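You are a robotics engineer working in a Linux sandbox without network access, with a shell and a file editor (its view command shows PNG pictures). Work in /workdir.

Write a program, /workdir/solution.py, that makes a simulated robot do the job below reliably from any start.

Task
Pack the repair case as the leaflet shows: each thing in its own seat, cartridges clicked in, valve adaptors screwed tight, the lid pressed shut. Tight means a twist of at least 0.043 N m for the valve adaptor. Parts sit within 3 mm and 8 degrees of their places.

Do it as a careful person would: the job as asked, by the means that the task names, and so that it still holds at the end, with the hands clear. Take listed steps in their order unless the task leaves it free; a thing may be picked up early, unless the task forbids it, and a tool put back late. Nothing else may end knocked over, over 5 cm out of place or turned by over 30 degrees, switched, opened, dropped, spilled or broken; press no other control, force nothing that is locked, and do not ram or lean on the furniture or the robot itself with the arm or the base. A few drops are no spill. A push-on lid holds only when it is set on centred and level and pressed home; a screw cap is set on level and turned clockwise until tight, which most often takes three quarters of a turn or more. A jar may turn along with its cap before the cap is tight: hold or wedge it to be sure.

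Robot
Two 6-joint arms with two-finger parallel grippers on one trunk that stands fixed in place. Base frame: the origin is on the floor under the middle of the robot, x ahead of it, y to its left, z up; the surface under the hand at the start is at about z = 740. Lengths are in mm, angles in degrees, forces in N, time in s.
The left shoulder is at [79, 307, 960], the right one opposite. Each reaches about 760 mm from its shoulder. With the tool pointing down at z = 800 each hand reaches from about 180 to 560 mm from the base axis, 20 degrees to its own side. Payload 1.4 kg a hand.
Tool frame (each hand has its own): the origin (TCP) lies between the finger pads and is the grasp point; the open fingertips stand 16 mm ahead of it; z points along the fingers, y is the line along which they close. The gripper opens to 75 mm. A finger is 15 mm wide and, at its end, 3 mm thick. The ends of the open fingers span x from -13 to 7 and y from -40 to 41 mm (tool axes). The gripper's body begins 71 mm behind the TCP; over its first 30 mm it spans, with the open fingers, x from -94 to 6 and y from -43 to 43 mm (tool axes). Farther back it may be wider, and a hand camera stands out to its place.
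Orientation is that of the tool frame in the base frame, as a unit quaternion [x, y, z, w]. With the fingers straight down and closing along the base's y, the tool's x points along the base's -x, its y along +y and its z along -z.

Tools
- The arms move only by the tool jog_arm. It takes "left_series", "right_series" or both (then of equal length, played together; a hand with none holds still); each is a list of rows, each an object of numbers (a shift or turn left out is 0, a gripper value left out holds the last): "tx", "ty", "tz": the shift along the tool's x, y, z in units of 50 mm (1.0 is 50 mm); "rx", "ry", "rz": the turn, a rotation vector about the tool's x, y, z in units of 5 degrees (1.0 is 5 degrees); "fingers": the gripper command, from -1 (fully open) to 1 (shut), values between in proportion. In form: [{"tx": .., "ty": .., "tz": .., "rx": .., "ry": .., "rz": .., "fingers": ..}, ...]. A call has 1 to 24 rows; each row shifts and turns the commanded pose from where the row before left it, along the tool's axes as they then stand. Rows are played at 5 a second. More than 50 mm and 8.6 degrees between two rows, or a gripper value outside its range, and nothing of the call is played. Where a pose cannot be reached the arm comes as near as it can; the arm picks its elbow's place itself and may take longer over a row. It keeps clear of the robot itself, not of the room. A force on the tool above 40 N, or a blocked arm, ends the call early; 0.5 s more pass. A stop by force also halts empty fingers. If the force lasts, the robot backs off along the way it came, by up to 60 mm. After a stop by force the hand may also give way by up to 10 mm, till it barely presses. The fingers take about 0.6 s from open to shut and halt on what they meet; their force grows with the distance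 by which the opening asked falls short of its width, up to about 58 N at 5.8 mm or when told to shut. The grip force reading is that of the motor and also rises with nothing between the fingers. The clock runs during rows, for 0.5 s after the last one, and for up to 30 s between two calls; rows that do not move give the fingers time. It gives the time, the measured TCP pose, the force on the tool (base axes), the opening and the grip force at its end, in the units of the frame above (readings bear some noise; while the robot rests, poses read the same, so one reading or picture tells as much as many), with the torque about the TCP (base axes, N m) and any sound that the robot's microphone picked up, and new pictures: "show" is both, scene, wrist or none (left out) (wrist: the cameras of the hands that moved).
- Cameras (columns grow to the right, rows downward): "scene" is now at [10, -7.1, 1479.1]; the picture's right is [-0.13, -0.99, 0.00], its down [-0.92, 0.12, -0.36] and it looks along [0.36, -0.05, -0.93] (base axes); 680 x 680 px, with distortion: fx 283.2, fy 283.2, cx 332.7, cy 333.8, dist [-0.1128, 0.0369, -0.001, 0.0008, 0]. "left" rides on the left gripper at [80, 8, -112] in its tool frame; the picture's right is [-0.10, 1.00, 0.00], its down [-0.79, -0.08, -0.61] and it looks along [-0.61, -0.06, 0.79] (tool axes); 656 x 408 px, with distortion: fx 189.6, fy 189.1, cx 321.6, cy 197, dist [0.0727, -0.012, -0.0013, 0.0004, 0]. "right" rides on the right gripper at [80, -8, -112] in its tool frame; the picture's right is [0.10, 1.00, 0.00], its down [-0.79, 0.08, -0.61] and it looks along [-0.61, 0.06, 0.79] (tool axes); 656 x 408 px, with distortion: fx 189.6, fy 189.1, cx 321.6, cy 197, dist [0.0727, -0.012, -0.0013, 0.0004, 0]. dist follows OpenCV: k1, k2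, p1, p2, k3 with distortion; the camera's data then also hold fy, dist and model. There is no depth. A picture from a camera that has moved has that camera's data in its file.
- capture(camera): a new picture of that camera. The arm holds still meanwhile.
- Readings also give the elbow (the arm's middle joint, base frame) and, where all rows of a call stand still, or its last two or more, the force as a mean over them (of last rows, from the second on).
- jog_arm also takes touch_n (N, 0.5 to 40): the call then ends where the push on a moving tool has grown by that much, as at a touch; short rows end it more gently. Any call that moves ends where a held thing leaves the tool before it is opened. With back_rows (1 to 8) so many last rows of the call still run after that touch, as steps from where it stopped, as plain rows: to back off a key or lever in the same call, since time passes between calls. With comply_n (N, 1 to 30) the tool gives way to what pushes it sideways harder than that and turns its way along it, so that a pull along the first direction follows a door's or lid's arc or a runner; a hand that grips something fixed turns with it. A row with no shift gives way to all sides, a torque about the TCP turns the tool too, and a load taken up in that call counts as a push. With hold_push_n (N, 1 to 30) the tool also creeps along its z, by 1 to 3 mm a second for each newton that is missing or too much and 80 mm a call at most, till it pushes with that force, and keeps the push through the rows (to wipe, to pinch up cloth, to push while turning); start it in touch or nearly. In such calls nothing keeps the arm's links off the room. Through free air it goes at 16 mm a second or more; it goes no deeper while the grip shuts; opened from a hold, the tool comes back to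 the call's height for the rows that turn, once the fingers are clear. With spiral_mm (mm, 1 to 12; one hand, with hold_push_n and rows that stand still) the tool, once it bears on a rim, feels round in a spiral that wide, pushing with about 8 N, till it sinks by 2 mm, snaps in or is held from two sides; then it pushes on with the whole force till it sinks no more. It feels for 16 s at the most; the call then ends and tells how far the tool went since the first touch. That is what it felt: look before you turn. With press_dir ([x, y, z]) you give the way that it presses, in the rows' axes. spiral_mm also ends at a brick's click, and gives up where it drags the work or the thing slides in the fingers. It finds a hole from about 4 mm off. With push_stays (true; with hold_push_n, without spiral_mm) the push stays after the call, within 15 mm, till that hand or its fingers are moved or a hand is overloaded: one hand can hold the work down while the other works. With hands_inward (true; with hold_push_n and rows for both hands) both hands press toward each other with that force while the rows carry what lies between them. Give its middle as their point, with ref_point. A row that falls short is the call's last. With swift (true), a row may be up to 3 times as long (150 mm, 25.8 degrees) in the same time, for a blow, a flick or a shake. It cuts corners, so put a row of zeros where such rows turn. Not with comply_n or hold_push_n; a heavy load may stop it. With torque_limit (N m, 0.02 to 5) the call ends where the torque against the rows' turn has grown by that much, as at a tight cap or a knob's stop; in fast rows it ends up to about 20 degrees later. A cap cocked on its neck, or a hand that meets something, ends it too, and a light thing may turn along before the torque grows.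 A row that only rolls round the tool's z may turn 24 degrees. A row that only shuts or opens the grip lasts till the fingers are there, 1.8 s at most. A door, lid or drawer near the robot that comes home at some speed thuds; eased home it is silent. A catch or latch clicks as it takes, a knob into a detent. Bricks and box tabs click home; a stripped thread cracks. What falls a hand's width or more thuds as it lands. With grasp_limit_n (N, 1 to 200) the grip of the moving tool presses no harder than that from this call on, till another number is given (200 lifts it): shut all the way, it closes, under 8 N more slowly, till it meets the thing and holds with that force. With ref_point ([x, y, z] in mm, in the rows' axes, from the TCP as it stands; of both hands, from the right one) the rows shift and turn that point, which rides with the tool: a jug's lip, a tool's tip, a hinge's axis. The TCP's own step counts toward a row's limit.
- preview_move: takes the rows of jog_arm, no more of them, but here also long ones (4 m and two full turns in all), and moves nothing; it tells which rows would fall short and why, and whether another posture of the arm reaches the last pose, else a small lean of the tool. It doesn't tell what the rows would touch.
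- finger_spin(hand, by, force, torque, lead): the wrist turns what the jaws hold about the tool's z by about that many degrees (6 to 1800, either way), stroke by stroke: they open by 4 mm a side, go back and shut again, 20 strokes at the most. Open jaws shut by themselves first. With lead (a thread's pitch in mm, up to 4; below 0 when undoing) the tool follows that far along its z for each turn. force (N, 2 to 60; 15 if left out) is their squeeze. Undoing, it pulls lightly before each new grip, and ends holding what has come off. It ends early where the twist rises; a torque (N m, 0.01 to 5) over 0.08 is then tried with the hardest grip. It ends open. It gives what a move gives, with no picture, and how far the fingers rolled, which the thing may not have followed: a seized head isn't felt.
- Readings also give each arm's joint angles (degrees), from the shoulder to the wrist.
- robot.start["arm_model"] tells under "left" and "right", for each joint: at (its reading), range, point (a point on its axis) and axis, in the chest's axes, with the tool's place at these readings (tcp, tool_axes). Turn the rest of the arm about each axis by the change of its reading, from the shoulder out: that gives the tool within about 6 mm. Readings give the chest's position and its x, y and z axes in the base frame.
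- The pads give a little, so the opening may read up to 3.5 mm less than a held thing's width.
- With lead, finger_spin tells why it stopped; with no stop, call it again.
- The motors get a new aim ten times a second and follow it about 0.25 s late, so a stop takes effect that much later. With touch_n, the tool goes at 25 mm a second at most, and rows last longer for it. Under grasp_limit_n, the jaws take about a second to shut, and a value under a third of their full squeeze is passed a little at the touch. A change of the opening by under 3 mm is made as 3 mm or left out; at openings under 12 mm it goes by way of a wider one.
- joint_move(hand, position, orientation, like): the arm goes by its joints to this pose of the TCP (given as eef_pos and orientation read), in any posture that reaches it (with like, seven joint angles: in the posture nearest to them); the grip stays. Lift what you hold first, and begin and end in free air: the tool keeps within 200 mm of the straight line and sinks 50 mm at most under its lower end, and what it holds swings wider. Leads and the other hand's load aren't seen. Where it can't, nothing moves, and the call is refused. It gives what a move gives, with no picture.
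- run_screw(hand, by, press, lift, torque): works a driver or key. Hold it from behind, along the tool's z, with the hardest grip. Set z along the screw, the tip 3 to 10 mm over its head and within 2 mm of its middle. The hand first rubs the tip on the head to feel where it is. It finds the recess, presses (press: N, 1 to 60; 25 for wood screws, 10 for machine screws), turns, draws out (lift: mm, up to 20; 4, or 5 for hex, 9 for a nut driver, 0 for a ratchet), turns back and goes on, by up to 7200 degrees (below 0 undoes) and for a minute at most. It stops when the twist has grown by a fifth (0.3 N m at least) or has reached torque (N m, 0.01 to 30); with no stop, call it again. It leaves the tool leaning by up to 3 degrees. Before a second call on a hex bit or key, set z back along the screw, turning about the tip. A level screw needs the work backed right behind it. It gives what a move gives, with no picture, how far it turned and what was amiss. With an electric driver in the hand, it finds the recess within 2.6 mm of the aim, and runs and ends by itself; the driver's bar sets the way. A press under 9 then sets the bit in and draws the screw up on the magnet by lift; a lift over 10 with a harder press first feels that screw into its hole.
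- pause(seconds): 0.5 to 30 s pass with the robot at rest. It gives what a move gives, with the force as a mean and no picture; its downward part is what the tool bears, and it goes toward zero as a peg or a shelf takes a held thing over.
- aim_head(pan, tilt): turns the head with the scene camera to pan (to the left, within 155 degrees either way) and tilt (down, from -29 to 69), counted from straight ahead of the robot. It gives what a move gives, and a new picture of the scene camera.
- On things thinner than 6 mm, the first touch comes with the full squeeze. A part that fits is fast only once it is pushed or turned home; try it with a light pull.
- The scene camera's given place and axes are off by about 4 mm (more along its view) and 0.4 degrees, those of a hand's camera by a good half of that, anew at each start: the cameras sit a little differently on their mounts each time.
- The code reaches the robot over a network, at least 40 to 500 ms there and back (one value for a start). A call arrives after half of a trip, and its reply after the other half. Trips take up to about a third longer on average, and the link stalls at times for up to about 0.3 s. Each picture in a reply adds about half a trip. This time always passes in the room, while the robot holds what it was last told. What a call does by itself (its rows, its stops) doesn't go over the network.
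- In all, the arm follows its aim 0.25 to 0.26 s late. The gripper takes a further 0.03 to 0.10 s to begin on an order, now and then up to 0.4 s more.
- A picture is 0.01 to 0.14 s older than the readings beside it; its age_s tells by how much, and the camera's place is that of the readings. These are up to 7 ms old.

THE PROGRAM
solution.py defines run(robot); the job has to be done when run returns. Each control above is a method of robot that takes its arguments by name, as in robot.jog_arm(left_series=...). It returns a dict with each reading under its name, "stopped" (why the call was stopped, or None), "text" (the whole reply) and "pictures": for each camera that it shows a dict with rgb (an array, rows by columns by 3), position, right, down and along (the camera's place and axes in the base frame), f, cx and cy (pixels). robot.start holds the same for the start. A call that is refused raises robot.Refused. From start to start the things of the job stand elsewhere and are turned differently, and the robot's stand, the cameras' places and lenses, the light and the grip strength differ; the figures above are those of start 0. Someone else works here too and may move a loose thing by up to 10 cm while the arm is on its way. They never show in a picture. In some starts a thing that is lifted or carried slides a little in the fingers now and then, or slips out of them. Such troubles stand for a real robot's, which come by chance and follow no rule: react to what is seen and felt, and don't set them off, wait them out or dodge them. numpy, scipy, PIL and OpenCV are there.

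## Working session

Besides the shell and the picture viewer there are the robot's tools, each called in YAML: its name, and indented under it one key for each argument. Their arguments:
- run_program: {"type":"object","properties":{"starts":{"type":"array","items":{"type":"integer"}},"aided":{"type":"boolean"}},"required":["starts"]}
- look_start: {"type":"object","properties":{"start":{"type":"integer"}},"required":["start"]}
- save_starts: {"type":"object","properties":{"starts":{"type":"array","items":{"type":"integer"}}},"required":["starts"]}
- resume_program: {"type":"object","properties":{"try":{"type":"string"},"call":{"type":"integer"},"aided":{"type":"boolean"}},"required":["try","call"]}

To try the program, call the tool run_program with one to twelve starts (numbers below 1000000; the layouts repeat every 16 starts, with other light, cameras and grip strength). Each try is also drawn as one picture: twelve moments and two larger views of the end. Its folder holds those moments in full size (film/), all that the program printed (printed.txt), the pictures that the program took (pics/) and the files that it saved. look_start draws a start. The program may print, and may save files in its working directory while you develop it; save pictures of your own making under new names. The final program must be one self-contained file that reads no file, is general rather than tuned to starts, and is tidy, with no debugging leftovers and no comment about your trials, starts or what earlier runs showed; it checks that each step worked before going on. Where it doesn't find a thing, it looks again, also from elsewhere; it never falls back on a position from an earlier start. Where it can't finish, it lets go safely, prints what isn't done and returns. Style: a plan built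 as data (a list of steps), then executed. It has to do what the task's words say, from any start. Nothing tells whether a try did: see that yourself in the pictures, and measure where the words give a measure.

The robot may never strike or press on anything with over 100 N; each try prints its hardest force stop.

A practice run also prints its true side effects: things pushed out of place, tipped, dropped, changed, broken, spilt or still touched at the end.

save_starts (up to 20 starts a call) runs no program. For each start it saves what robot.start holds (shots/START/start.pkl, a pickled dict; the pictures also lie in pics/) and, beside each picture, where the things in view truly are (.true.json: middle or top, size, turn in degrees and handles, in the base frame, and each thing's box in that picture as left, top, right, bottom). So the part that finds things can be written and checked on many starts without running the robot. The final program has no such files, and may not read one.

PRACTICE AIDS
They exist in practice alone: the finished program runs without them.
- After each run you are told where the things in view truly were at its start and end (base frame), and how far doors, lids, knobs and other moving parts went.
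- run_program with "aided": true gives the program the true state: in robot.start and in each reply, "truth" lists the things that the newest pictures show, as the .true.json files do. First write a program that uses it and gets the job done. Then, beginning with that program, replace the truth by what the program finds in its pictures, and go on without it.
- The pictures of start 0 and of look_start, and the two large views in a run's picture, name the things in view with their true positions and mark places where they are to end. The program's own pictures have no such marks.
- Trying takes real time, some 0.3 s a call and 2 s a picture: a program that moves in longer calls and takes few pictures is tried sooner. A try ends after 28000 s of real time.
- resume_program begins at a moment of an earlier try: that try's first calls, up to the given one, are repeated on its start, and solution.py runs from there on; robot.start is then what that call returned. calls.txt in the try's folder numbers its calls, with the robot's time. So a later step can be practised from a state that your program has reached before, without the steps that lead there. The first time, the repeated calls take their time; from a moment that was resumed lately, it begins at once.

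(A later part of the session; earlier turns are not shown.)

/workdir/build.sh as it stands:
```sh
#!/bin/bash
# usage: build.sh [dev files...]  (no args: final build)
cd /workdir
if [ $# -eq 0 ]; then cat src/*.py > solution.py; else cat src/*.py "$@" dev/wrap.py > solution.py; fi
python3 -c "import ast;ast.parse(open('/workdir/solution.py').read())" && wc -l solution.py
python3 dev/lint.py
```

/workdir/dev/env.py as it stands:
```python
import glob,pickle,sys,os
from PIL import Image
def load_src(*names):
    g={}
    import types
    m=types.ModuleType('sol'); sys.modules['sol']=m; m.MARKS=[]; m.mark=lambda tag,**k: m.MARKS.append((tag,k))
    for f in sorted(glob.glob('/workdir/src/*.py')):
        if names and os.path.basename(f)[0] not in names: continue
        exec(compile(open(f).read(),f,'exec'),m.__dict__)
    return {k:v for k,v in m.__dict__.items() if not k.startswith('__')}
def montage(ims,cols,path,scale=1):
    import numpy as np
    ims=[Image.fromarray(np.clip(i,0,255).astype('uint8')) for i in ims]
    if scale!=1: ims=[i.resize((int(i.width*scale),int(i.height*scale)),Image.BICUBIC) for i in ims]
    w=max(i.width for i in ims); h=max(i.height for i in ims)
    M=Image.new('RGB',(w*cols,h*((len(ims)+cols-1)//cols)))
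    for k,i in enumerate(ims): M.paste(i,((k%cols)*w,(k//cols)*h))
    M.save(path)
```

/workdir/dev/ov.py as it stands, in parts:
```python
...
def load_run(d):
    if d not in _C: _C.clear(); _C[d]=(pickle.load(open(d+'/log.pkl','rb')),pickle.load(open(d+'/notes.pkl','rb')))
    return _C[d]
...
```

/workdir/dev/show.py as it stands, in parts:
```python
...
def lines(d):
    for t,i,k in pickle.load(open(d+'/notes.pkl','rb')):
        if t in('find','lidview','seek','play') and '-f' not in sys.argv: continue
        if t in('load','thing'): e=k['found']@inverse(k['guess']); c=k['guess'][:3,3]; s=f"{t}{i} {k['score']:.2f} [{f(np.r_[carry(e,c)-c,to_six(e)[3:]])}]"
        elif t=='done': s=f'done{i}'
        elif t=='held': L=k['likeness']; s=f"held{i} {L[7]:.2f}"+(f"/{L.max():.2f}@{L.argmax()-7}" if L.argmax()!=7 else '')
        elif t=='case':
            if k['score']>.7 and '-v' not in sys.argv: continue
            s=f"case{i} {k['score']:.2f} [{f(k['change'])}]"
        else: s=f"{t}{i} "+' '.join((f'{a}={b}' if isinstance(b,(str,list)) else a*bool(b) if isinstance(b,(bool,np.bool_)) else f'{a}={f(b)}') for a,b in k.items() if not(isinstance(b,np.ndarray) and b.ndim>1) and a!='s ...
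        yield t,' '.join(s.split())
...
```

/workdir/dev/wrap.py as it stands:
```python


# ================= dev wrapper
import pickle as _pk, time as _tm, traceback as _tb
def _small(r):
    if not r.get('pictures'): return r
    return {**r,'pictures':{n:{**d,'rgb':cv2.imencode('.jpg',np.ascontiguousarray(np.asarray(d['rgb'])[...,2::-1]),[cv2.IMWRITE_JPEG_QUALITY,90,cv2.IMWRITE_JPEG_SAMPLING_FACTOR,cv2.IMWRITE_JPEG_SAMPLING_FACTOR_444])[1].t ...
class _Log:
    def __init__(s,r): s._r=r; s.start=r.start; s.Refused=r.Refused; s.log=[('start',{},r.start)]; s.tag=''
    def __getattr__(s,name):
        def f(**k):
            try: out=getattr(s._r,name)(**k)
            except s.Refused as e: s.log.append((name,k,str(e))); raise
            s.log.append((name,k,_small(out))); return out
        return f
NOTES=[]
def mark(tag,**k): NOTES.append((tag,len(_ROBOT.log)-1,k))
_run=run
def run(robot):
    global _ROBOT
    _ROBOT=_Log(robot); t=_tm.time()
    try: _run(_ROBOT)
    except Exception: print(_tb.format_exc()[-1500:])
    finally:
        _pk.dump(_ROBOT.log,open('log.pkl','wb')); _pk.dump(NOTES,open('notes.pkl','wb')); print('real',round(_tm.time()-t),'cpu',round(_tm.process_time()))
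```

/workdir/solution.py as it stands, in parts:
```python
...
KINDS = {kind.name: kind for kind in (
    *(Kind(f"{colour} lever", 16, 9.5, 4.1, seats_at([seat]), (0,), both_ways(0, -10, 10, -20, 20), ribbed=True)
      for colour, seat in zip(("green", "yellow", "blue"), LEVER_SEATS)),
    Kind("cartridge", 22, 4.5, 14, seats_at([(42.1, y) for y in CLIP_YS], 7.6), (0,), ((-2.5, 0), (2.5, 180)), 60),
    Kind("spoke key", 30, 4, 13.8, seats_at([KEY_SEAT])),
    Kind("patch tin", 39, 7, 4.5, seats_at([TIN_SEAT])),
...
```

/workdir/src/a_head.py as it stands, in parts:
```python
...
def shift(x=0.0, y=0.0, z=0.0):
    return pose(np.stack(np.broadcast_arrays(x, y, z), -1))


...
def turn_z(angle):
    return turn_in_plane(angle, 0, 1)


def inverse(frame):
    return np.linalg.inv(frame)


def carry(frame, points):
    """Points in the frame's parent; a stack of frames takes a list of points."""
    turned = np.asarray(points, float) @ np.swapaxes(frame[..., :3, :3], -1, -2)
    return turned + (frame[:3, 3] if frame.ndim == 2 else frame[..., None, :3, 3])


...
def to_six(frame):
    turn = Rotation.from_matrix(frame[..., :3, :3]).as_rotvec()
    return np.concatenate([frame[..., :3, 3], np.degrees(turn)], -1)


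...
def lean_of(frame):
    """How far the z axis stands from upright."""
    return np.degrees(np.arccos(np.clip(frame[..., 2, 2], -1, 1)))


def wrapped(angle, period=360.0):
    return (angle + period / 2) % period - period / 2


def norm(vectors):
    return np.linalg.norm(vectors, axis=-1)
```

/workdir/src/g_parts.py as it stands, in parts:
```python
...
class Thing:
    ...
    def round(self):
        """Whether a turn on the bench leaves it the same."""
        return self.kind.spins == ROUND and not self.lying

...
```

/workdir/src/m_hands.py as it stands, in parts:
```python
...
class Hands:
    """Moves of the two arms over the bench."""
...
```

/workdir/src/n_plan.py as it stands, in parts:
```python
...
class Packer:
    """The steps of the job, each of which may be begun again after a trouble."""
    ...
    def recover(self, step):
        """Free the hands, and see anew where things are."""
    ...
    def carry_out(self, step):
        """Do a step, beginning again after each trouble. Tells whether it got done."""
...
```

```bash
cd /workdir; cat > dev/yrun.py <<'EOF'


# ================= dev: go on after failed steps
import traceback as _tb2
ONLY = None
def run(robot):
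    packer = Packer(robot)
    for step in PLAN:
        if ONLY and not any(w in step.text for w in ONLY): continue
        try:
            ok = packer.carry_out(step)
            if not ok:
                print('FAILED', step.text); packer.recover(step)
        except Exception:
            print('CRASH', step.text, _tb2.format_exc()[-700:])
            try: packer.recover(step)
            except Exception: print('CRASH2', _tb2.format_exc()[-400:])
        mark('state', things=np.array([[list(KINDS).index(t.kind.name), *t.centre, t.seat is not None] for t in packer.bench.things]).reshape(-1, 5), case=packer.bench.case)
EOF
cat > dev/y8.py <<'EOF'
ONLY = ['look', 'bring', 'yellow', 'adaptor', 'cell 2', 'pot', 'lid', 'clear']
ATTEMPTS = 3
_st = Hands.screw_tight
_n = [0]
def _screw(self, thing):
    _n[0] += 1
    return _st(self, thing, 40 if _n[0] == 1 else 15)
Hands.screw_tight = _screw
EOF
sed -i "s/if t in('find','lidview','seek','play')/if t in('find','lidview','seek','play','state')/" dev/show.py
./build.sh dev/yrun.py dev/y8.py
```

```text
2344 solution.py
```

run_program:
  starts: [0,2,4,5]
  aided: true

```text
start 0: the program ran to its end; ended at 2854 s after 1284 calls; force stops 7, the hardest at 40 N; side effects: none; picture: runs/019_start0/film.png
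truly, at the start (base frame, mm): repair case middle [453.0, -204.0, 751.0], turned -90.0 degrees; tyre lever middle [526.0, 114.0, 746.0], turned 87.0 degrees; tyre lever middle [338.0, 217.0, 746.0], turned 47.0 degrees; tyre lever middle [638.0, 188.0, 746.0], turned -160.0 degrees; rim tape middle [595.0, 21.0, 748.0], turned -33.0 degrees; patch tin middle [436.0, 14.0, 749.0], turned -72.0 degrees; round spoke key middle [589.0, 93.0, 746.0], turned 84.0 degrees; brake pad middle [421.0, 160.0, 747.0], turned -96.0 degrees; brake pad middle [354.0, 31.0, 747.0], turned 178.0 degrees; glue pot middle [307.0, -202.0, 755.0], turned -69.0 degrees; marking chalk middle [517.0, 265.0, 755.0], turned -29.0 degrees; inflator head middle [311.0, -53.0, 755.0], turned 30.0 degrees; lamp cell middle [610.0, -92.0, 755.0], turned -157.0 degrees; lamp cell middle [301.0, -1.0, 755.0], turned -160.0 degrees; gas cartridge middle [371.0, -470.0, 751.0], turned 134.0 degrees; gas cartridge middle [411.0, -623.0, 751.0], turned -11.0 degrees
truly, at the end (base frame, mm): repair case middle [533.0, -180.0, 751.0], turned -87.0 degrees; tyre lever middle [526.0, 114.0, 746.0], turned 87.0 degrees; tyre lever middle [324.0, 153.0, 746.0], turned -119.0 degrees; tyre lever middle [638.0, 188.0, 746.0], turned -160.0 degrees; rim tape middle [595.0, 21.0, 748.0], turned -33.0 degrees; patch tin middle [436.0, 14.0, 749.0], turned -72.0 degrees; round spoke key middle [589.0, 93.0, 746.0], turned 84.0 degrees; brake pad middle [421.0, 160.0, 747.0], turned -96.0 degrees; brake pad middle [354.0, 31.0, 747.0], turned 178.0 degrees; glue pot middle [479.0, -276.0, 761.0], turned 148.0 degrees; marking chalk middle [517.0, 265.0, 755.0], turned -29.0 degrees; inflator head middle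 [311.0, -53.0, 755.0], turned 30.0 degrees; lamp cell middle [576.0, -296.0, 761.0], turned 172.0 degrees; gas cartridge middle [371.0, -470.0, 751.0], turned 134.0 degrees; gas cartridge middle [411.0, -623.0, 751.0], turned -11.0 degrees; valve adaptor middle [548.0, -300.0, 760.0], turned 137.0 degrees
lay in yellow lever: the yellow lever does not go into its seat
lay in yellow lever: the yellow lever does not go into its seat
lay in yellow lever: the yellow lever does not go into its seat
FAILED lay in yellow lever
screw on valve adaptor 1: the fingers missed the valve adaptor
screw on valve adaptor 1: the case is not where it was
screw on valve adaptor 1: the fingers missed the valve adaptor on its stud
FAILED screw on valve adaptor 1
screw on valve adaptor 2: the fingers missed the valve adaptor
screw on valve adaptor 2: the valve adaptor is not where it was
screw on valve adaptor 2: the valve adaptor is not where it was
FAILED screw on valve adaptor 2
press on lid: the arm was stopped
press on lid: the arm was stopped
press on lid: the arm was stopped
FAILED press on lid
real 2307 cpu 336

start 2: the program ran to its end; ended at 5466 s after 2194 calls; force stops 0; side effects: none; picture: runs/019_start2/film.png
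truly, at the start (base frame, mm): repair case middle [435.0, -79.0, 751.0], turned -85.0 degrees; tyre lever middle [437.0, 450.0, 746.0], turned -23.0 degrees; tyre lever middle [784.0, 196.0, 746.0], turned -132.0 degrees; tyre lever middle [617.0, 122.0, 746.0], turned -41.0 degrees; rim tape middle [453.0, 158.0, 748.0], turned 125.0 degrees; patch tin middle [527.0, 216.0, 749.0], turned 26.0 degrees; round spoke key middle [595.0, 395.0, 746.0], turned -148.0 degrees; brake pad middle [372.0, 344.0, 747.0], turned 89.0 degrees; brake pad middle [368.0, 254.0, 747.0], turned 7.0 degrees; glue pot middle [709.0, 264.0, 755.0], turned -32.0 degrees; marking chalk middle [321.0, 250.0, 755.0], turned -70.0 degrees; inflator head middle [542.0, 109.0, 755.0], turned -119.0 degrees; lamp cell middle [432.0, 389.0, 755.0], turned -122.0 degrees; gas cartridge middle [635.0, -174.0, 751.0], turned -32.0 degrees; gas cartridge middle [397.0, -380.0, 751.0], turned 32.0 degrees; valve adaptor middle [385.0, -305.0, 747.0], turned -136.0 degrees
truly, at the end (base frame, mm): repair case middle [483.0, -17.0, 751.0], turned -141.0 degrees; tyre lever middle [437.0, 450.0, 746.0], turned -23.0 degrees; tyre lever middle [560.0, 10.0, 752.0], turned -141.0 degrees; tyre lever middle [617.0, 122.0, 746.0], turned -41.0 degrees; rim tape middle [453.0, 251.0, 748.0], turned -71.0 degrees; patch tin middle [527.0, 216.0, 749.0], turned 26.0 degrees; round spoke key middle [595.0, 395.0, 746.0], turned -148.0 degrees; brake pad middle [372.0, 344.0, 747.0], turned 89.0 degrees; brake pad middle [368.0, 254.0, 747.0], turned 7.0 degrees; glue pot middle [373.0, -29.0, 761.0], turned 98.0 degrees; marking chalk middle [321.0, 250.0, 755.0], turned -70.0 degrees; inflator head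 middle [497.0, 330.0, 755.0], turned 45.0 degrees; lamp cell middle [414.0, -119.0, 761.0], turned -173.0 degrees; lamp cell middle [808.0, 316.0, 755.0], turned 173.0 degrees; gas cartridge middle [635.0, -174.0, 751.0], turned -32.0 degrees; gas cartridge middle [397.0, -380.0, 751.0], turned 32.0 degrees
lay in yellow lever: the yellow lever does not go into its seat
lay in yellow lever: the yellow lever does not go into its seat
screw on valve adaptor 1: the valve adaptor does not get tight
screw on valve adaptor 1: the case is not where it was
screw on valve adaptor 1: the arm was stopped
FAILED screw on valve adaptor 1
screw on valve adaptor 2: the arm was stopped
screw on valve adaptor 2: the case is not where it was
screw on valve adaptor 2: the arm was stopped
FAILED screw on valve adaptor 2
press on lid: the lid cannot be brought over its seat
press on lid: the lid cannot be brought over its seat
real 4561 cpu 405

start 4: the program ran to its end; ended at 4922 s after 2308 calls; force stops 0; side effects: none; picture: runs/019_start4/film.png
truly, at the start (base frame, mm): repair case middle [612.0, -37.0, 751.0], turned 96.0 degrees; tyre lever middle [421.0, 313.0, 746.0], turned 77.0 degrees; tyre lever middle [582.0, 312.0, 746.0], turned -77.0 degrees; tyre lever middle [538.0, 456.0, 746.0], turned -164.0 degrees; rim tape middle [657.0, 384.0, 748.0], turned -151.0 degrees; patch tin middle [441.0, 134.0, 749.0], turned 90.0 degrees; round spoke key middle [472.0, -5.0, 746.0], turned -22.0 degrees; brake pad middle [591.0, 151.0, 747.0], turned 106.0 degrees; brake pad middle [515.0, 186.0, 747.0], turned -70.0 degrees; glue pot middle [788.0, 327.0, 755.0], turned -103.0 degrees; marking chalk middle [508.0, 240.0, 755.0], turned -90.0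 degrees; inflator head middle [432.0, 66.0, 755.0], turned -20.0 degrees; lamp cell middle [414.0, 203.0, 755.0], turned 145.0 degrees; lamp cell middle [512.0, 368.0, 755.0], turned -161.0 degrees; gas cartridge middle [407.0, -222.0, 751.0], turned 160.0 degrees; gas cartridge middle [405.0, -314.0, 751.0], turned -121.0 degrees
truly, at the end (base frame, mm): repair case middle [445.0, 145.0, 751.0], turned 105.0 degrees; tyre lever middle [508.0, -72.0, 746.0], turned 0.0 degrees; tyre lever middle [436.0, -568.0, 746.0], turned 60.0 degrees; tyre lever middle [538.0, 456.0, 746.0], turned -164.0 degrees; rim tape middle [548.0, 373.0, 748.0], turned -143.0 degrees; patch tin middle [501.0, 525.0, 749.0], turned 133.0 degrees; round spoke key middle [440.0, 464.0, 746.0], turned 113.0 degrees; brake pad middle [418.0, 356.0, 747.0], turned 36.0 degrees; brake pad middle [430.0, -126.0, 747.0], turned -141.0 degrees; glue pot middle [828.0, 338.0, 750.0], turned -76.0 degrees; marking chalk middle [422.0, 505.0, 755.0], turned -61.0 degrees; inflator head middle [440.0, 564.0, 755.0], turned -140.0 degrees; lamp cell middle [377.0, 426.0, 755.0], turned -38.0 degrees; lamp cell middle [512.0, 368.0, 755.0], turned -161.0 degrees; gas cartridge middle [411.0, -127.0, 751.0], turned 129.0 degrees; gas cartridge middle [421.0, -324.0, 751.0], turned -121.0 degrees
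bring the case near: things stay in the way
lay in yellow lever: the yellow lever does not go into its seat
lay in yellow lever: the yellow lever does not go into its seat
lay in yellow lever: the yellow lever does not go into its seat
FAILED lay in yellow lever
screw on valve adaptor 1: the fingers missed the valve adaptor on its stud
screw on valve adaptor 1: the fingers missed the valve adaptor on its stud
screw on valve adaptor 1: the fingers missed the valve adaptor on its stud
FAILED screw on valve adaptor 1
screw on valve adaptor 2: the fingers missed the valve adaptor
screw on valve adaptor 2: the valve adaptor cannot get to its seat as it is held
screw on valve adaptor 2: the valve adaptor cannot be brought over its seat
FAILED screw on valve adaptor 2
stand in lamp cell 2: the lamp cell cannot be brought over its seat
stand in lamp cell 2: the lamp cell cannot be brought over its seat
stand in lamp cell 2: the lamp cell cannot be brought over its seat
FAILED stand in lamp cell 2
stand in glue pot: the glue pot is out of reach
stand in glue pot: the glue pot is out of reach
stand in glue pot: the glue pot is out of reach
FAILED stand in glue pot
press on lid: the lid does not come to hand
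press on lid: the cartridge is not where it was
press on lid: the lid cannot get to its seat as it is held
FAILED press on lid
real 3988 cpu 839

start 5: the program ran to its end; ended at 3652 s after 1670 calls; force stops 0; side effects: none; picture: runs/019_start5/film.png
truly, at the start (base frame, mm): repair case middle [490.0, -100.0, 751.0], turned -90.0 degrees; tyre lever middle [375.0, 189.0, 746.0], turned -134.0 degrees; tyre lever middle [590.0, 406.0, 746.0], turned -98.0 degrees; tyre lever middle [648.0, 231.0, 746.0], turned -42.0 degrees; rim tape middle [543.0, 223.0, 748.0], turned 16.0 degrees; patch tin middle [377.0, 312.0, 749.0], turned -61.0 degrees; round spoke key middle [583.0, 120.0, 746.0], turned -132.0 degrees; brake pad middle [737.0, 235.0, 747.0], turned -1.0 degrees; brake pad middle [478.0, 379.0, 747.0], turned 45.0 degrees; glue pot middle [356.0, -95.0, 755.0], turned -115.0 degrees; marking chalk middle [327.0, 96.0, 755.0], turned -172.0 degrees; inflator head middle [513.0, 111.0, 755.0], turned 108.0 degrees; lamp cell middle [422.0, 257.0, 755.0], turned 159.0 degrees; gas cartridge middle [507.0, -290.0, 751.0], turned 178.0 degrees; gas cartridge middle [390.0, -538.0, 751.0], turned 72.0 degrees; valve adaptor middle [353.0, -199.0, 747.0], turned -31.0 degrees
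truly, at the end (base frame, mm): repair case middle [504.0, 31.0, 751.0], turned -75.0 degrees; tyre lever middle [403.0, 484.0, 746.0], turned -89.0 degrees; tyre lever middle [519.0, 478.0, 746.0], turned -89.0 degrees; tyre lever middle [648.0, 231.0, 746.0], turned -42.0 degrees; rim tape middle [543.0, 223.0, 748.0], turned 16.0 degrees; patch tin middle [377.0, 312.0, 749.0], turned -61.0 degrees; round spoke key middle [467.0, 305.0, 746.0], turned -72.0 degrees; brake pad middle [737.0, 235.0, 747.0], turned -1.0 degrees; brake pad middle [478.0, 379.0, 747.0], turned 45.0 degrees; glue pot middle [471.0, -76.0, 761.0], turned -113.0 degrees; marking chalk middle [342.0, 241.0, 755.0], turned -142.0 degrees; inflator head middle [461.0, 224.0, 755.0], turned 138.0 degrees; lamp cell middle [537.0, 301.0, 755.0], turned -58.0 degrees; lamp cell middle [570.0, -73.0, 761.0], turned -65.0 degrees; gas cartridge middle [507.0, -290.0, 751.0], turned 178.0 degrees; gas cartridge middle [390.0, -538.0, 751.0], turned 72.0 degrees
lay in yellow lever: the yellow lever does not go into its seat
lay in yellow lever: the yellow lever does not go into its seat
lay in yellow lever: the yellow lever does not go into its seat
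FAILED lay in yellow lever
screw on valve adaptor 1: the fingers missed the valve adaptor on its stud
screw on valve adaptor 1: the arm was stopped
screw on valve adaptor 1: the fingers missed the valve adaptor on its stud
FAILED screw on valve adaptor 1
screw on valve adaptor 2: the fingers missed the valve adaptor on its stud
screw on valve adaptor 2: the fingers missed the valve adaptor on its stud
screw on valve adaptor 2: the fingers missed the valve adaptor on its stud
FAILED screw on valve adaptor 2
press on lid: the lid cannot be brought over its seat
press on lid: the lid cannot be brought over its seat
press on lid: the lid cannot be brought over its seat
FAILED press on lid
real 2939 cpu 374
```

```bash
cd /workdir/dev; ls -la ../runs/019_start0 | head -20; du -sh ../runs/019*; python3 show.py ../runs/019_start0 yellow | cut -c1-5000
```

```text
total 30376
drwxr-xr-x  4 agent agent     4096 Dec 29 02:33 .
drwxr-xr-x 46 agent agent     4096 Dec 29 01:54 ..
-rw-r--r--  1 agent agent    26639 Jan  1  1970 calls.txt
drwxr-xr-x  2 agent agent     4096 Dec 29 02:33 film
-rw-r--r--  1 agent agent  1164444 Jan  1  1970 film.png
-rw-r--r--  1 agent agent 29496598 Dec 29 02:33 log.pkl
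-rw-r--r--  1 agent agent   235688 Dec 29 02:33 notes.pkl
drwxr-xr-x  2 agent agent    28672 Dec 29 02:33 pics
-rw-r--r--  1 agent agent      807 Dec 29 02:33 printed.txt
-rw-r--r--  1 agent agent   119334 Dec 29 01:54 solution.py
159M	../runs/019_start0
264M	../runs/019_start2
241M	../runs/019_start4
172M	../runs/019_start5

begin54 kind=lay in yellow lever | plan54 kind=yellow lever cost=13.4 side=left tilt=.0 | thing59 0.87 [-2.6 .8 -3.4 -.0 .0 -1.2] | touch63 rise=4.6 side=left elbow=121 lean=1.5 | thing64 0.86 [-.9 -.9 2.4 -.0 .0 .0] | shut69 opening=15.0 off=.5 -.3 tips=.2 | plan77 kind=yellow lever cost=5.0 side=right direct tilt=15.0 | thing83 0.84 [6.6 4.1 2.4 -.0 .0 -.8] | touch86 rise=-2.3 side=right elbow=59 lean=14.9 finely | thing87 0.84 [-1.0 -.2 .4 -.0 .0 .1] | shut99 opening=6.9 off=.5 .3 tips=6.6 | load102 0.81 [-.2 -.4 .2 -.1 .5 -.2] | held104 0.67 | over104 gap=14.0 change=.0 2.0 .0 -3.7 -3.7 -.4 lean=.9 | held109 0.63 | over109 gap=13.2 change=.0 1.9 .0 -.1 .4 -.1 lean=.9 | sunk112 elbow=85 lean=15.7 gap=-1.0 off=.3 -.4 -.6 -.8 .3 -.2 | held112 0.56 | held114 0.66 | over114 gap=8.2 change=.0 1.2 .0 -1.0 -1.0 -.1 lean=1.1 | held117 0.64 | over117 gap=7.9 change=.0 1.2 .0 -.3 -.0 -.1 lean=1.1 | sunk124 elbow=85 lean=16.2 gap=.2 off=-.5 .4 .9 -.7 .8 -.1 | held124 0.63 | held126 0.66 | over126 gap=9.9 change=.0 1.5 .0 .4 1.1 -.1 lean=.9 | held128 0.67 | over128 gap=10.3 change=.0 1.5 .0 -.0 -.4 -.1 lean=.9 | sunk132 elbow=85 lean=15.7 gap=.0 off=.8 .2 .4 -.7 .3 -.1 | held132 0.56 | held134 0.64 | over134 gap=7.8 change=.0 1.2 .0 -.6 -1.4 -.0 lean=1.2 | held140 0.65 | over140 gap=7.6 change=.0 1.2 .0 .1 .2 -.1 lean=1.1 | sunk142 elbow=85 lean=16.3 gap=-.2 off=-1.4 .2 .7 -.8 .9 -.0 | held142 0.66 | held144 0.65 | over144 gap=9.7 change=.0 1.5 .0 -.7 1.1 -.1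 lean=.8 | held148 0.63 | over148 gap=10.0 change=.0 1.5 .0 -.0 -.2 -.0 lean=.8 | sunk150 elbow=85 lean=16.1 gap=3.0 off=-.7 2.7 3.6 -.1 .7 -.1 | held150 0.63 | held152 0.59 | over152 gap=13.2 change=.0 1.9 .0 1.5 -.8 -.0 lean=1.2 | held155 0.62 | over155 gap=13.0 change=.0 1.9 .0 -.2 .2 -.0 lean=1.2 | sunk157 elbow=85 lean=16.1 gap=.5 off=-.5 -.5 1.1 -.8 .7 .0 | held157 0.62 | held159 0.63 | over159 gap=10.4 change=.0 1.5 .0 .1 2.2 -.1 lean=.8 | held162 0.60 | over162 gap=11.0 change=.0 1.5 .0 -.1 -.1 -.0 lean=.8 | sunk164 elbow=85 lean=15.2 gap=-2.2 off=2.0 -.5 -1.9 -.8 -.3 -.1 | held164 0.42 | held166 0.58 | over166 gap=12.2 change=.0 1.7 .0 -2.8 -4.9 .2 lean=1.8 rough | held174 0.61 | over174 gap=10.7 change=.0 1.6 .0 .2 .2 -.1 lean=.6 | sunk176 elbow=86 lean=16.2 gap=2.5 off=-2.6 1.1 3.2 .0 .7 -.1 | held176 0.55 | trouble177 why=the yellow lever does not go into its seat | follow187 score=.9 change=2.0 1.5 -.0 -.0 .0 .4 | plan213 kind=yellow lever cost=12.2 side=right direct tilt=15.0 | thing218 0.86 [6.3 2.9 2.6 -.0 .0 -.2] | touch221 rise=-2.0 side=right elbow=55 lean=15.1 finely | thing222 0.85 [-2.3 .3 .2 -.0 .0 .1] | shut230 opening=6.9 off=-.4 1.1 tips=7.1 | load233 0.80 [.0 -.2 .5 -.0 .4 -.2] | held235 0.61 | over235 gap=14.2 change=.0 2.0 .0 -1.4 -5.2 -.3 lean=1.4 | held240 0.60 | over240 gap=13.5 change=.0 2.0 .0 -.3 .2 .0 lean=1.3 | sunk243 elbow=84 lean=15.7 gap=-1.5 off=-.6 -.0 -.7 -1.1 .8 .1 | held243 0.54 | held245 0.61 | over245 gap=9.7 change=.0 1.5 .0 -.9 -.8 .1 lean=1.6 | held247 0.63 | over247 gap=9.4 change=.0 1.5 .0 .3 .2 .2 lean=1.6 | sunk249 elbow=84 lean=16.3 gap=3.3 off=-1.5 2.5 4.5 -.6 1.4 .2 | held249 0.61 | held251 0.60 | over251 gap=10.9 change=.0 1.7 .0 .8 1.0 .1 lean=1.5 | held254 0.62 | over254 gap=11.3 change=.0 1.7 .0 .1 -.2 .2 lean=1.4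 | sunk256 elbow=84 lean=15.5 gap=.5 off=.9 .4 1.2 -1.1 .6 .1 | held256 0.54 | held258 0.57 | over258 gap=9.7 change=.0 1.4 .0 -.8 -1.2 .2 lean=1.6 | held262 0.59 | over262 gap=9.3 change=.0 1.4 .0 .2 .3 .1 lean=1.6 | sunk267 elbow=84 lean=16.0 gap=-.3 off=-1.3 .3 .7 -1.1 1.0 .0 | held267 0.62 | held269 0.61 | over269 gap=8.6 change=.0 1.3 .0 -.9 .9 .0 lean=1.3 | held277 0.60 | over277 gap=8.9 change=.0 1.3 .0 .5 .1 .1 lean=1.2 | sunk287 elbow=84 lean=15.4 gap=.9 off=.1 .8 1.5 -1.0 .5 .0 | held287 0.58 | held289 0.56 | over289 gap=9.7 change=.0 1.4 .0 1.1 .1 .1 lean=1.5 | held298 0.58 | over298 gap=9.7 change=.0 1.4 .0 .2 -.2 .1 lean=1.4 | sunk300 elbow=84 lean=15.2 gap=-.1 off=-.1 -.3 .3 -1.2 .3 .1 | held300 0.51 | held302 0.60 | over302 gap=7.7 change=.0 1.1 .0 -.4 1.4 -.0 lean=1.2 | held309 0.57 | over309 gap=8.0 change=.0 1.1 .0 -.1 .1 .1 lean=1.2 | sunk311 elbow=84 lean=14.6 gap=-1.7 off=1.9 -.5 -1.3 -1.3 -.3 .0 | held311 0.47 | held313 0.58 | over313 gap=14.5 change=.0 2.0 .0 -2.8 -4.4 .2 lean=1.8 rough | held318 0.58 | over318 gap=10.0 change=.0 1.5 .0 .1 .3 .1 lean=.4 | sunk321 elbow=85 lean=15.4 gap=2.3 off=-2.5 1.1 2.8 .2 .5 .1 | held321 0.54 | trouble322 why=the yellow lever does not go into its seat | follow332 score=.8 change=1.8 1.4 -.0 .0 .0 .5 | plan358 kind=yellow lever cost=16.4 side=right direct tilt=23 | thing363 0.85 [4.8 3.7 2.9 -.0 .0 .2] | touch366 rise=-3.2 side=right elbow=62 lean=23 finely | thing367 0.84 [-1.0 .0 -.7 -.0 .0 .0] | shut374 opening=6.9 off=-18.8 -.1 tips=7.0 | load377 0.76 [.2 .1 .1 -.3 .7 -.4] | held379 0.57 | over379 gap=15.6 change=.0 2.2 .0 -1.6 -3.0 .2 lean=.7 | held382 0.53 | over382 gap=16.3 change=.0 2.3 .0 .3 .2 .2 lean=.8 | sunk385 elbow=87 
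```

View /workdir/runs/019_start0/film.png

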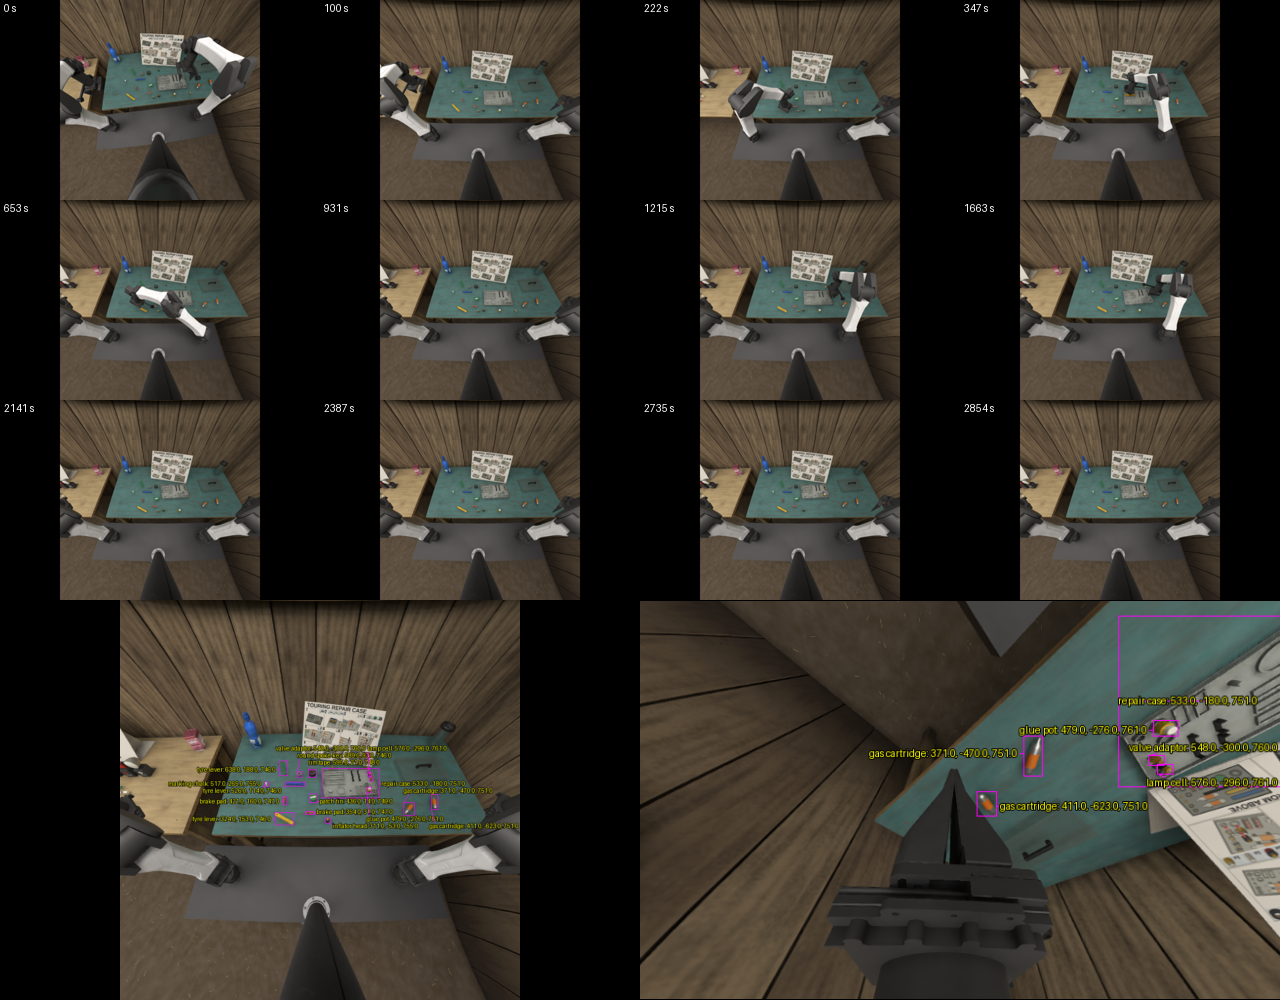

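```bash
cd /workdir/dev; cat > tr.py <<'EOF'
from ov import *
def truth_at(log,i):
    r=log[i][2]
    return r.get('truth') if isinstance(r,dict) else None
if __name__=='__main__':
    log,notes=load_run(sys.argv[1])
    for i in map(int,sys.argv[2:]):
        T=truth_at(log,i); print(i,[t for t in T if 'lever' in t['name'] or 'case' in t['name']] if T else None)
EOF
python3 tr.py ../runs/019_start0 112 | cut -c1-1500
```

```text
112 [{'name': 'repair case', 'centre': [453.0, -204.0, 751.0], 'size': [288.0, 174.0, 22.0], 'yaw': -90.0, 'tilt': 0, 'foot_top_z': [740.0, 762.0]}, {'name': 'tyre lever', 'centre': [526.0, 114.0, 746.0], 'size': [104.0, 16.0, 13.0], 'yaw': 87.0, 'tilt': 0, 'foot_top_z': [740.0, 753.0]}, {'name': 'tyre lever', 'centre': [481.0, -127.0, 755.0], 'size': [104.0, 16.0, 13.0], 'yaw': -90.0, 'tilt': 1, 'foot_top_z': [747.0, 763.0]}, {'name': 'tyre lever', 'centre': [638.0, 188.0, 746.0], 'size': [104.0, 16.0, 13.0], 'yaw': -160.0, 'tilt': 0, 'foot_top_z': [740.0, 753.0]}]
```

```bash
cd /workdir/dev; cat > l1.py <<'EOF'
from tr import *
for d in sys.argv[2:]:
    log,notes=load_run('../runs/'+d); on=False; print(d)
    for n,(t,i,k) in enumerate(notes):
        if t=='begin': on=sys.argv[1] in k['kind']
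        if on and t=='load': print(' load',i,round(k['score'],2))
        if on and t=='shut': print(' shut',i,k['opening'],k['off'],round(k['tips'],1))
        if on and t=='sunk':
            T=truth_at(log,i); c=[x for x in T if 'case' in x['name']]
            h=notes[n+1][2]; est=carry(inverse(h['case'])@h['found'],KINDS[h['kind']].centre)
            if not c: print(i,'no case'); continue
            c=c[0]; C=shift(*c['centre'][:2],740)@turn_z(c['yaw'])
            L=min(T,key=lambda x:norm(carry(inverse(C),np.array(x['centre']))-est)+99*('case' in x['name']))
            print(' ',i,'gap %.1f'%k['gap'],'est',est,'true',carry(inverse(C),np.array(L['centre'])),'yaw',wrapped(L['yaw']-c['yaw']),'tilt',L['tilt'],L['foot_top_z'],c['centre'],c['yaw'])
EOF
python3 l1.py yellow 019_start0 019_start2 | cut -c1-200
```

```text
019_start0
 shut 69 15.0 [ 0.5 -0.3] 0.2
 shut 99 6.9 [0.5 0.3] 6.6
 load 102 0.81
  112 gap -1.0 est [-75.5  28.8  15.4] true [-77.  28.  15.] yaw 0.0 tilt 1 [747.0, 763.0] [453.0, -204.0, 751.0] -90.0
  124 gap 0.2 est [-76.2  29.5  16.9] true [-79.  29.  16.] yaw 0.0 tilt 2 [748.0, 764.0] [453.0, -204.0, 751.0] -90.0
  132 gap 0.0 est [-75.   29.4  16.3] true [-77.  28.  16.] yaw 0.0 tilt 2 [748.0, 763.0] [453.0, -204.0, 751.0] -90.0
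  142 gap -0.2 est [-77.1  29.3  16.6] true [-79.  28.  16.] yaw 0.0 tilt 2 [748.0, 764.0] [453.0, -204.0, 751.0] -90.0
  150 gap 3.0 est [-76.5  31.8  19.6] true [-79.  31.  19.] yaw 0.0 tilt 2 [751.0, 767.0] [453.0, -204.0, 751.0] -90.0
  157 gap 0.5 est [-76.3  28.7  17.1] true [-79.  28.  16.] yaw 0.0 tilt 2 [748.0, 764.0] [453.0, -204.0, 751.0] -90.0
  164 gap -2.2 est [-73.8  28.7  14.1] true [-76.  28.  14.] yaw 0.0 tilt 1 [746.0, 761.0] [453.0, -204.0, 751.0] -90.0
  176 gap 2.5 est [-78.4  30.2  19.1] true [-83.  29.  16.] yaw 0.0 tilt 2 [749.0, 764.0] [453.0, -204.0, 751.0] -90.0
 shut 230 6.9 [-0.4  1.1] 7.1
 load 233 0.8
  243 gap -1.5 est [-76.3  29.2  15.3] true [-77.  28.  15.] yaw 0.0 tilt 2 [747.0, 764.0] [453.0, -204.0, 751.0] -90.0
  249 gap 3.3 est [-77.1  31.6  20.5] true [-80.  31.  19.] yaw 0.0 tilt 2 [751.0, 768.0] [453.0, -204.0, 751.0] -90.0
  256 gap 0.5 est [-74.8  29.6  17.1] true [-78.  29.  16.] yaw 0.0 tilt 2 [748.0, 764.0] [453.0, -204.0, 751.0] -90.0
  267 gap -0.3 est [-77.   29.5  16.6] true [-79.  29.  16.] yaw 0.0 tilt 2 [748.0, 764.0] [453.0, -204.0, 751.0] -90.0
  287 gap 0.9 est [-75.7  30.   17.5] true [-78.  29.  16.] yaw 0.0 tilt 1 [749.0, 764.0] [453.0, -204.0, 751.0] -90.0
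  300 gap -0.1 est [-75.8  28.9  16.2] true [-77.  28.  16.] yaw 0.0 tilt 1 [749.0, 764.0] [453.0, -204.0, 751.0] -90.0
  311 gap -1.7 est [-73.9  28.7  14.7] true [-76.  28.  14.] yaw 0.0 tilt 1 [747.0, 761.0] [453.0, -204.0, 751.0] -90.0
  321 gap 2.3 est [-78.2  30.2  18.7] true [-82.  29.  17.] yaw 0.0 tilt 2 [749.0, 764.0] [453.0, -204.0, 751.0] -90.0
 shut 374 6.9 [-18.8  -0.1] 7.0
 load 377 0.76
  385 gap 0.7 est [-76.1  28.8  16.9] true [-78.  28.  16.] yaw 0.0 tilt 2 [748.0, 765.0] [453.0, -204.0, 751.0] -90.0
  392 gap -1.2 est [-75.7  29.1  15. ] true [-77.  28.  15.] yaw 0.0 tilt 2 [747.0, 763.0] [453.0, -204.0, 751.0] -90.0
  404 gap -0.3 est [-74.5  29.3  15.9] true [-77.  28.  15.] yaw 0.0 tilt 1 [748.0, 762.0] [453.0, -204.0, 751.0] -90.0
  419 gap 3.3 est [-77.5  31.4  19.9] true [-80.  30.  19.] yaw 0.0 tilt 2 [751.0, 767.0] [453.0, -204.0, 751.0] -90.0
  430 gap 3.1 est [-76.1  32.3  19.4] true [-79.  31.  18.] yaw 0.0 tilt 1 [751.0, 766.0] [453.0, -204.0, 751.0] -90.0
 load 433 0.76
  441 gap -0.7 est [-76.5  28.6  16.3] true [-78.  28.  16.] yaw 0.0 tilt 3 [747.0, 765.0] [453.0, -204.0, 751.0] -90.0
  449 gap -1.1 est [-74.   28.6  15.3] true [-76.  28.  14.] yaw 0.0 tilt 2 [746.0, 762.0] [453.0, -204.0, 751.0] -90.0
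  464 gap 3.6 est [-78.6  31.3  20.1] true [-82.  30.  18.] yaw 0.0 tilt 2 [750.0, 766.0] [453.0, -204.0, 751.0] -90.0
 load 467 0.77
019_start2
 shut 139 18.7 [-0.8  0.7] 0.2
 shut 182 14.8 [-0.1 -2.8] -0.1
 shut 208 7.0 [-0.4 -1.4] 7.2
 load 211 0.88
  231 gap 0.5 est [-75.8  28.8  17. ] true [-75.6  27.7  18. ] yaw 0.0 tilt 2 [750.0, 766.0] [430.0, 6.0, 751.0] -98.0
  247 gap -0.6 est [-76.6  28.8  15.5] true [-76.7  28.6  17. ] yaw 0.0 tilt 1 [749.0, 765.0] [430.0, 6.0, 751.0] -98.0
  253 gap 4.2 est [-76.5  29.5  20.5] true [-76.7  28.6  22. ] yaw 0.0 tilt 2 [754.0, 770.0] [430.0, 6.0, 751.0] -98.0
  268 gap 3.8 est [-74.3  30.   20.6] true [-74.7  28.9  22. ] yaw 0.0 tilt 2 [753.0, 770.0] [430.0, 6.0, 751.0] -98.0
  274 gap 3.8 est [-75.6  29.7  20.3] true [-75.7  28.7  21. ] yaw 0.0 tilt 2 [753.0, 770.0] [430.0, 6.0, 751.0] -98.0
  295 gap 0.4 est [-75.8  30.   16.8] true [-75.9  29.7  18. ] yaw 0.0 tilt 2 [750.0, 766.0] [430.0, 6.0, 751.0] -98.0
  302 gap 3.1 est [-77.   30.2  19.2] true [-76.9  29.6  21. ] yaw 0.0 tilt 2 [753.0, 769.0] [430.0, 6.0, 751.0] -98.0
  332 gap 2.2 est [-74.   29.5  19.1] true [-74.7  28.9  21. ] yaw 0.0 tilt 2 [752.0, 769.0] [430.0, 6.0, 751.0] -98.0
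 shut 361 7.0 [-0.  -2.1] 7.2
 load 364 0.88
  376 gap 3.0 est [-75.6  30.8  19.6] true [-76.   30.7  34. ] yaw 0.0 tilt 6 [765.0, 783.0] [430.0, 6.0, 751.0] -98.0
  384 gap 0.6 est [-75.4  29.7  16.7] true [-75.7  28.7  18. ] yaw 0.0 tilt 2 [750.0, 766.0] [430.0, 6.0, 751.0] -98.0
  395 gap -0.1 est [-76.7  29.   16. ] true [-76.7  28.6  18. ] yaw 0.0 tilt 2 [750.0, 766.0] [430.0, 6.0, 751.0] -98.0
  403 gap 3.7 est [-74.   30.7  20.4] true [-74.9  29.9  22. ] yaw 0.0 tilt 3 [754.0, 771.0] [430.0, 6.0, 751.0] -98.0
  416 gap 1.5 est [-75.5  28.5  17.9] true [-75.6  27.7  20. ] yaw 0.0 tilt 2 [751.0, 768.0] [430.0, 6.0, 751.0] -98.0
  426 gap 1.8 est [-75.   30.5  18.2] true [-75.9  29.7  22. ] yaw 0.0 tilt 2 [753.0, 770.0] [430.0, 6.0, 751.0] -98.0
  433 gap -2.2 est [-77.8  28.   14.4] true [-79.6  27.2  19. ] yaw 0.0 tilt 1 [752.0, 767.0] [430.0, 6.0, 751.0] -98.0
  448 gap 0.7 est [-74.1  29.3  17.3] true [-74.7  28.9  20. ] yaw 0.0 tilt 3 [752.0, 769.0] [430.0, 6.0, 751.0] -98.0
 shut 476 6.6 [-0.4  0.1] 6.8
 load 479 0.72
  495 gap 0.7 est [-76.3  28.7  17.6] true [-77.7  28.5  18. ] yaw 0.0 tilt 2 [751.0, 765.0] [430.0, 6.0, 751.0] -98.0
  510 gap -1.2 est [-75.9  28.5  15.3] true [-76.7  28.6  16. ] yaw 0.0 tilt 1 [749.0, 763.0] [430.0, 6.0, 751.0] -98.0
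  530 gap 1.0 est [-75.4  29.2  17.2] true [-77.9  29.5  17. ] yaw 0.0 tilt 0 [750.0, 764.0] [430.0, 6.0, 751.0] -98.0
  540 gap -0.2 est [-76.7  29.3  16.1] true [-77.9  29.5  17. ] yaw 0.0 tilt 0 [750.0, 763.0] [430.0, 6.0, 751.0] -98.0
  547 gap -0.4 est [-75.9  30.1  16.1] true [-76.9  29.6  17. ] yaw 0.0 tilt 0 [750.0, 763.0] [430.0, 6.0, 751.0] -98.0
  563 gap 0.3 est [-75.7  28.   16.8] true [-77.6  27.5  17. ] yaw 0.0 tilt 1 [750.0, 763.0] [430.0, 6.0, 751.0] -98.0
  584 gap -2.6 est [-75.1  28.7  14. ] true [-76.7  28.6  14. ] yaw 0.0 tilt 0 [748.0, 761.0] [430.0, 6.0, 751.0] -98.0
```

```bash
cd /workdir/dev; cat > l2.py <<'EOF'
from tr import *
d='../runs/'+sys.argv[1]; a,b=int(sys.argv[2]),int(sys.argv[3])
log,notes=load_run(d)
for n,(t,i,k) in enumerate(notes):
    if a<=i<=b and t in('held','load'):
        T=truth_at(log,i); c=[x for x in T if 'case' in x['name']]
        K=KINDS[k['kind']]
        if t=='load' or not c:
            e=carry(k['found'],K.centre); L=min(T,key=lambda x:norm(np.array(x['centre'])-e)); print(i,t,'tilt',L['tilt'],np.ptp(L['foot_top_z']),'est lean %.1f'%lean_of(k['found'])); continue
        rel=inverse(k['case'])@k['found']; est=carry(rel,K.centre); c=c[0]; C=shift(*c['centre'][:2],740)@turn_z(c['yaw'])
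        L=min(T,key=lambda x:norm(carry(inverse(C),np.array(x['centre']))-est)+99*('case' in x['name']))
        print(i,notes[n+1][0] if notes[n-1][0]!='sunk' else 'SUNK','est',est,to_six(rel)[3:],'true-est',carry(inverse(C),np.array(L['centre']))-est,'tilt',L['tilt'],np.ptp(L['foot_top_z']),'cam',carry(inverse(k['case']),k['camera'][:3,3])-est)
EOF
python3 l2.py 019_start0 100 135; python3 l2.py 019_start0 230 250;  python3 l2.py 019_start2 208 255; python3 l2.py 019_start2 360 380
```

```text
102 load tilt 1 14.0 est lean 1.0
104 over est [-73.2  33.1  30.4] [ 0.5 -0.4 -0.6] true-est [-1.8 -1.1 -0.4] tilt 2 15.0 cam [104.    4.1 100.2]
109 over est [-78.9  35.1  30.3] [ 0.8  1.2 -0.1] true-est [-1.1 -1.1  0.7] tilt 3 17.0 cam [106.7   4.5  97.3]
112 SUNK est [-75.5  28.8  15.4] [-0.8  0.3 -0.2] true-est [-1.5 -0.8 -0.4] tilt 1 16.0 cam [105.2   7.1  98.8]
114 over est [-76.   32.5  24.8] [ 0.2  0.7 -0.1] true-est [-2.  -0.5 -0.8] tilt 2 16.0 cam [104.8   5.5  97.2]
117 over est [-77.3  32.8  24.9] [ 0.2  1.1 -0. ] true-est [-2.7 -0.8 -0.9] tilt 3 18.0 cam [105.4   5.6  96.6]
124 SUNK est [-76.2  29.5  16.9] [-0.7  0.8 -0.1] true-est [-2.8 -0.5 -0.9] tilt 2 16.0 cam [104.9   7.1  97. ]
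126 over est [-78.2  33.9  27. ] [0.4 1.2 0. ] true-est [-1.8 -0.9 -1. ] tilt 3 17.0 cam [105.8   5.2  96.5]
128 over est [-76.6  34.1  26.9] [ 0.6  0.7 -0.1] true-est [-2.4 -1.1 -0.9] tilt 3 17.0 cam [105.1   4.8  97.4]
132 SUNK est [-75.   29.4  16.3] [-0.7  0.3 -0.1] true-est [-2.  -1.4 -0.3] tilt 2 15.0 cam [104.4   7.   98. ]
134 over est [-76.6  32.9  24.5] [ 0.2  0.7 -0.1] true-est [-2.4 -0.9 -0.5] tilt 2 17.0 cam [105.1   5.4  97.4]
233 load tilt 1 15.0 est lean 1.5
235 over est [-72.5  36.2  30.4] [ 1.  -0.2 -0.4] true-est [-1.5 -1.2  0.6] tilt 3 15.0 cam [102.9   3.5 101.2]
240 over est [-78.7  35.4  30.9] [0.7 1.5 0.1] true-est [-1.3 -0.4  0.1] tilt 3 18.0 cam [105.8   5.   98. ]
243 SUNK est [-76.3  29.2  15.3] [-1.1  0.8  0.1] true-est [-0.7 -1.2 -0.3] tilt 2 17.0 cam [104.5   8.2  99.1]
245 over est [-76.6  33.6  26.8] [0.  1.2 0.1] true-est [-2.4 -0.6 -0.8] tilt 3 18.0 cam [103.8   6.2  97. ]
247 over est [-78.2  34.3  26.9] [0.2 1.7 0.2] true-est [-2.8 -1.3 -0.9] tilt 3 18.0 cam [104.5   6.1  96.2]
249 SUNK est [-77.1  31.6  20.5] [-0.6  1.4  0.2] true-est [-2.9 -0.6 -1.5] tilt 2 17.0 cam [104.    7.3  96.7]
211 load tilt 1 13.0 est lean 1.8
214 over est [-86.2  30.7  28.9] [ 1.5 -1.   1. ] true-est [ 0.2 -0.4  1.1] tilt 3 18.0 cam [-89.9   3.3 122.1]
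224 over est [-73.9  34.9  30.2] [ 1.4 -1.   0.2] true-est [-0.5 -1.   1.8] tilt 3 18.0 cam [-89.8   4.6 122.1]
231 SUNK est [-75.8  28.8  17. ] [-0.1 -0.6  0. ] true-est [ 0.2 -1.   1. ] tilt 2 16.0 cam [-88.9   8.2 122.6]
233 over est [-73.2  33.5  29.6] [ 1.1 -1.1 -0. ] true-est [-0.2 -0.4  1.4] tilt 3 17.0 cam [-90.5   5.6 122.3]
237 over est [-72.6  35.   29.5] [ 1.4 -1.2 -0. ] true-est [-0.8 -0.9  2.5] tilt 3 19.0 cam [-90.7   5.  122.2]
247 SUNK est [-76.6  28.8  15.5] [-0.2 -0.2  0. ] true-est [-0.1 -0.2  1.5] tilt 1 16.0 cam [-88.4   8.3 123.7]
249 over est [-74.   35.5  32.4] [ 1.6 -1.  -0. ] true-est [-0.6 -0.5  1.6] tilt 3 18.0 cam [-89.7   4.6 122. ]
253 SUNK est [-76.5  29.5  20.5] [ 0.1 -0.4  0. ] true-est [-0.3 -0.9  1.5] tilt 2 16.0 cam [-88.4   7.8 122.8]
255 over est [-74.3  34.2  31.4] [ 1.2 -1.  -0. ] true-est [-0.  -1.2  1.6] tilt 3 18.0 cam [-89.7   5.4 122. ]
364 load tilt 0 13.0 est lean 1.8
366 over est [-75.   38.9  18.8] [-3.1 -0.9 -0.9] true-est [-0.3  1.  15.2] tilt 3 18.0 cam [-74.4  16.5 132.3]
369 over est [-74.2  34.4  26.2] [ 0.3 -0.9  0. ] true-est [-1.3 -0.6 14.8] tilt 6 19.0 cam [-74.7   7.1 132.9]
376 SUNK est [-75.6  30.8  19.6] [-0.4 -0.6  0. ] true-est [-0.4 -0.1 14.4] tilt 6 18.0 cam [-73.9   8.9 133.3]
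378 over est [-73.3  37.6  46.7] [ 5.9 -1.6  0.1] true-est [-0.4 -1.5  2.3] tilt 8 20.0 cam [-76.2  -5.8 132.2]
```

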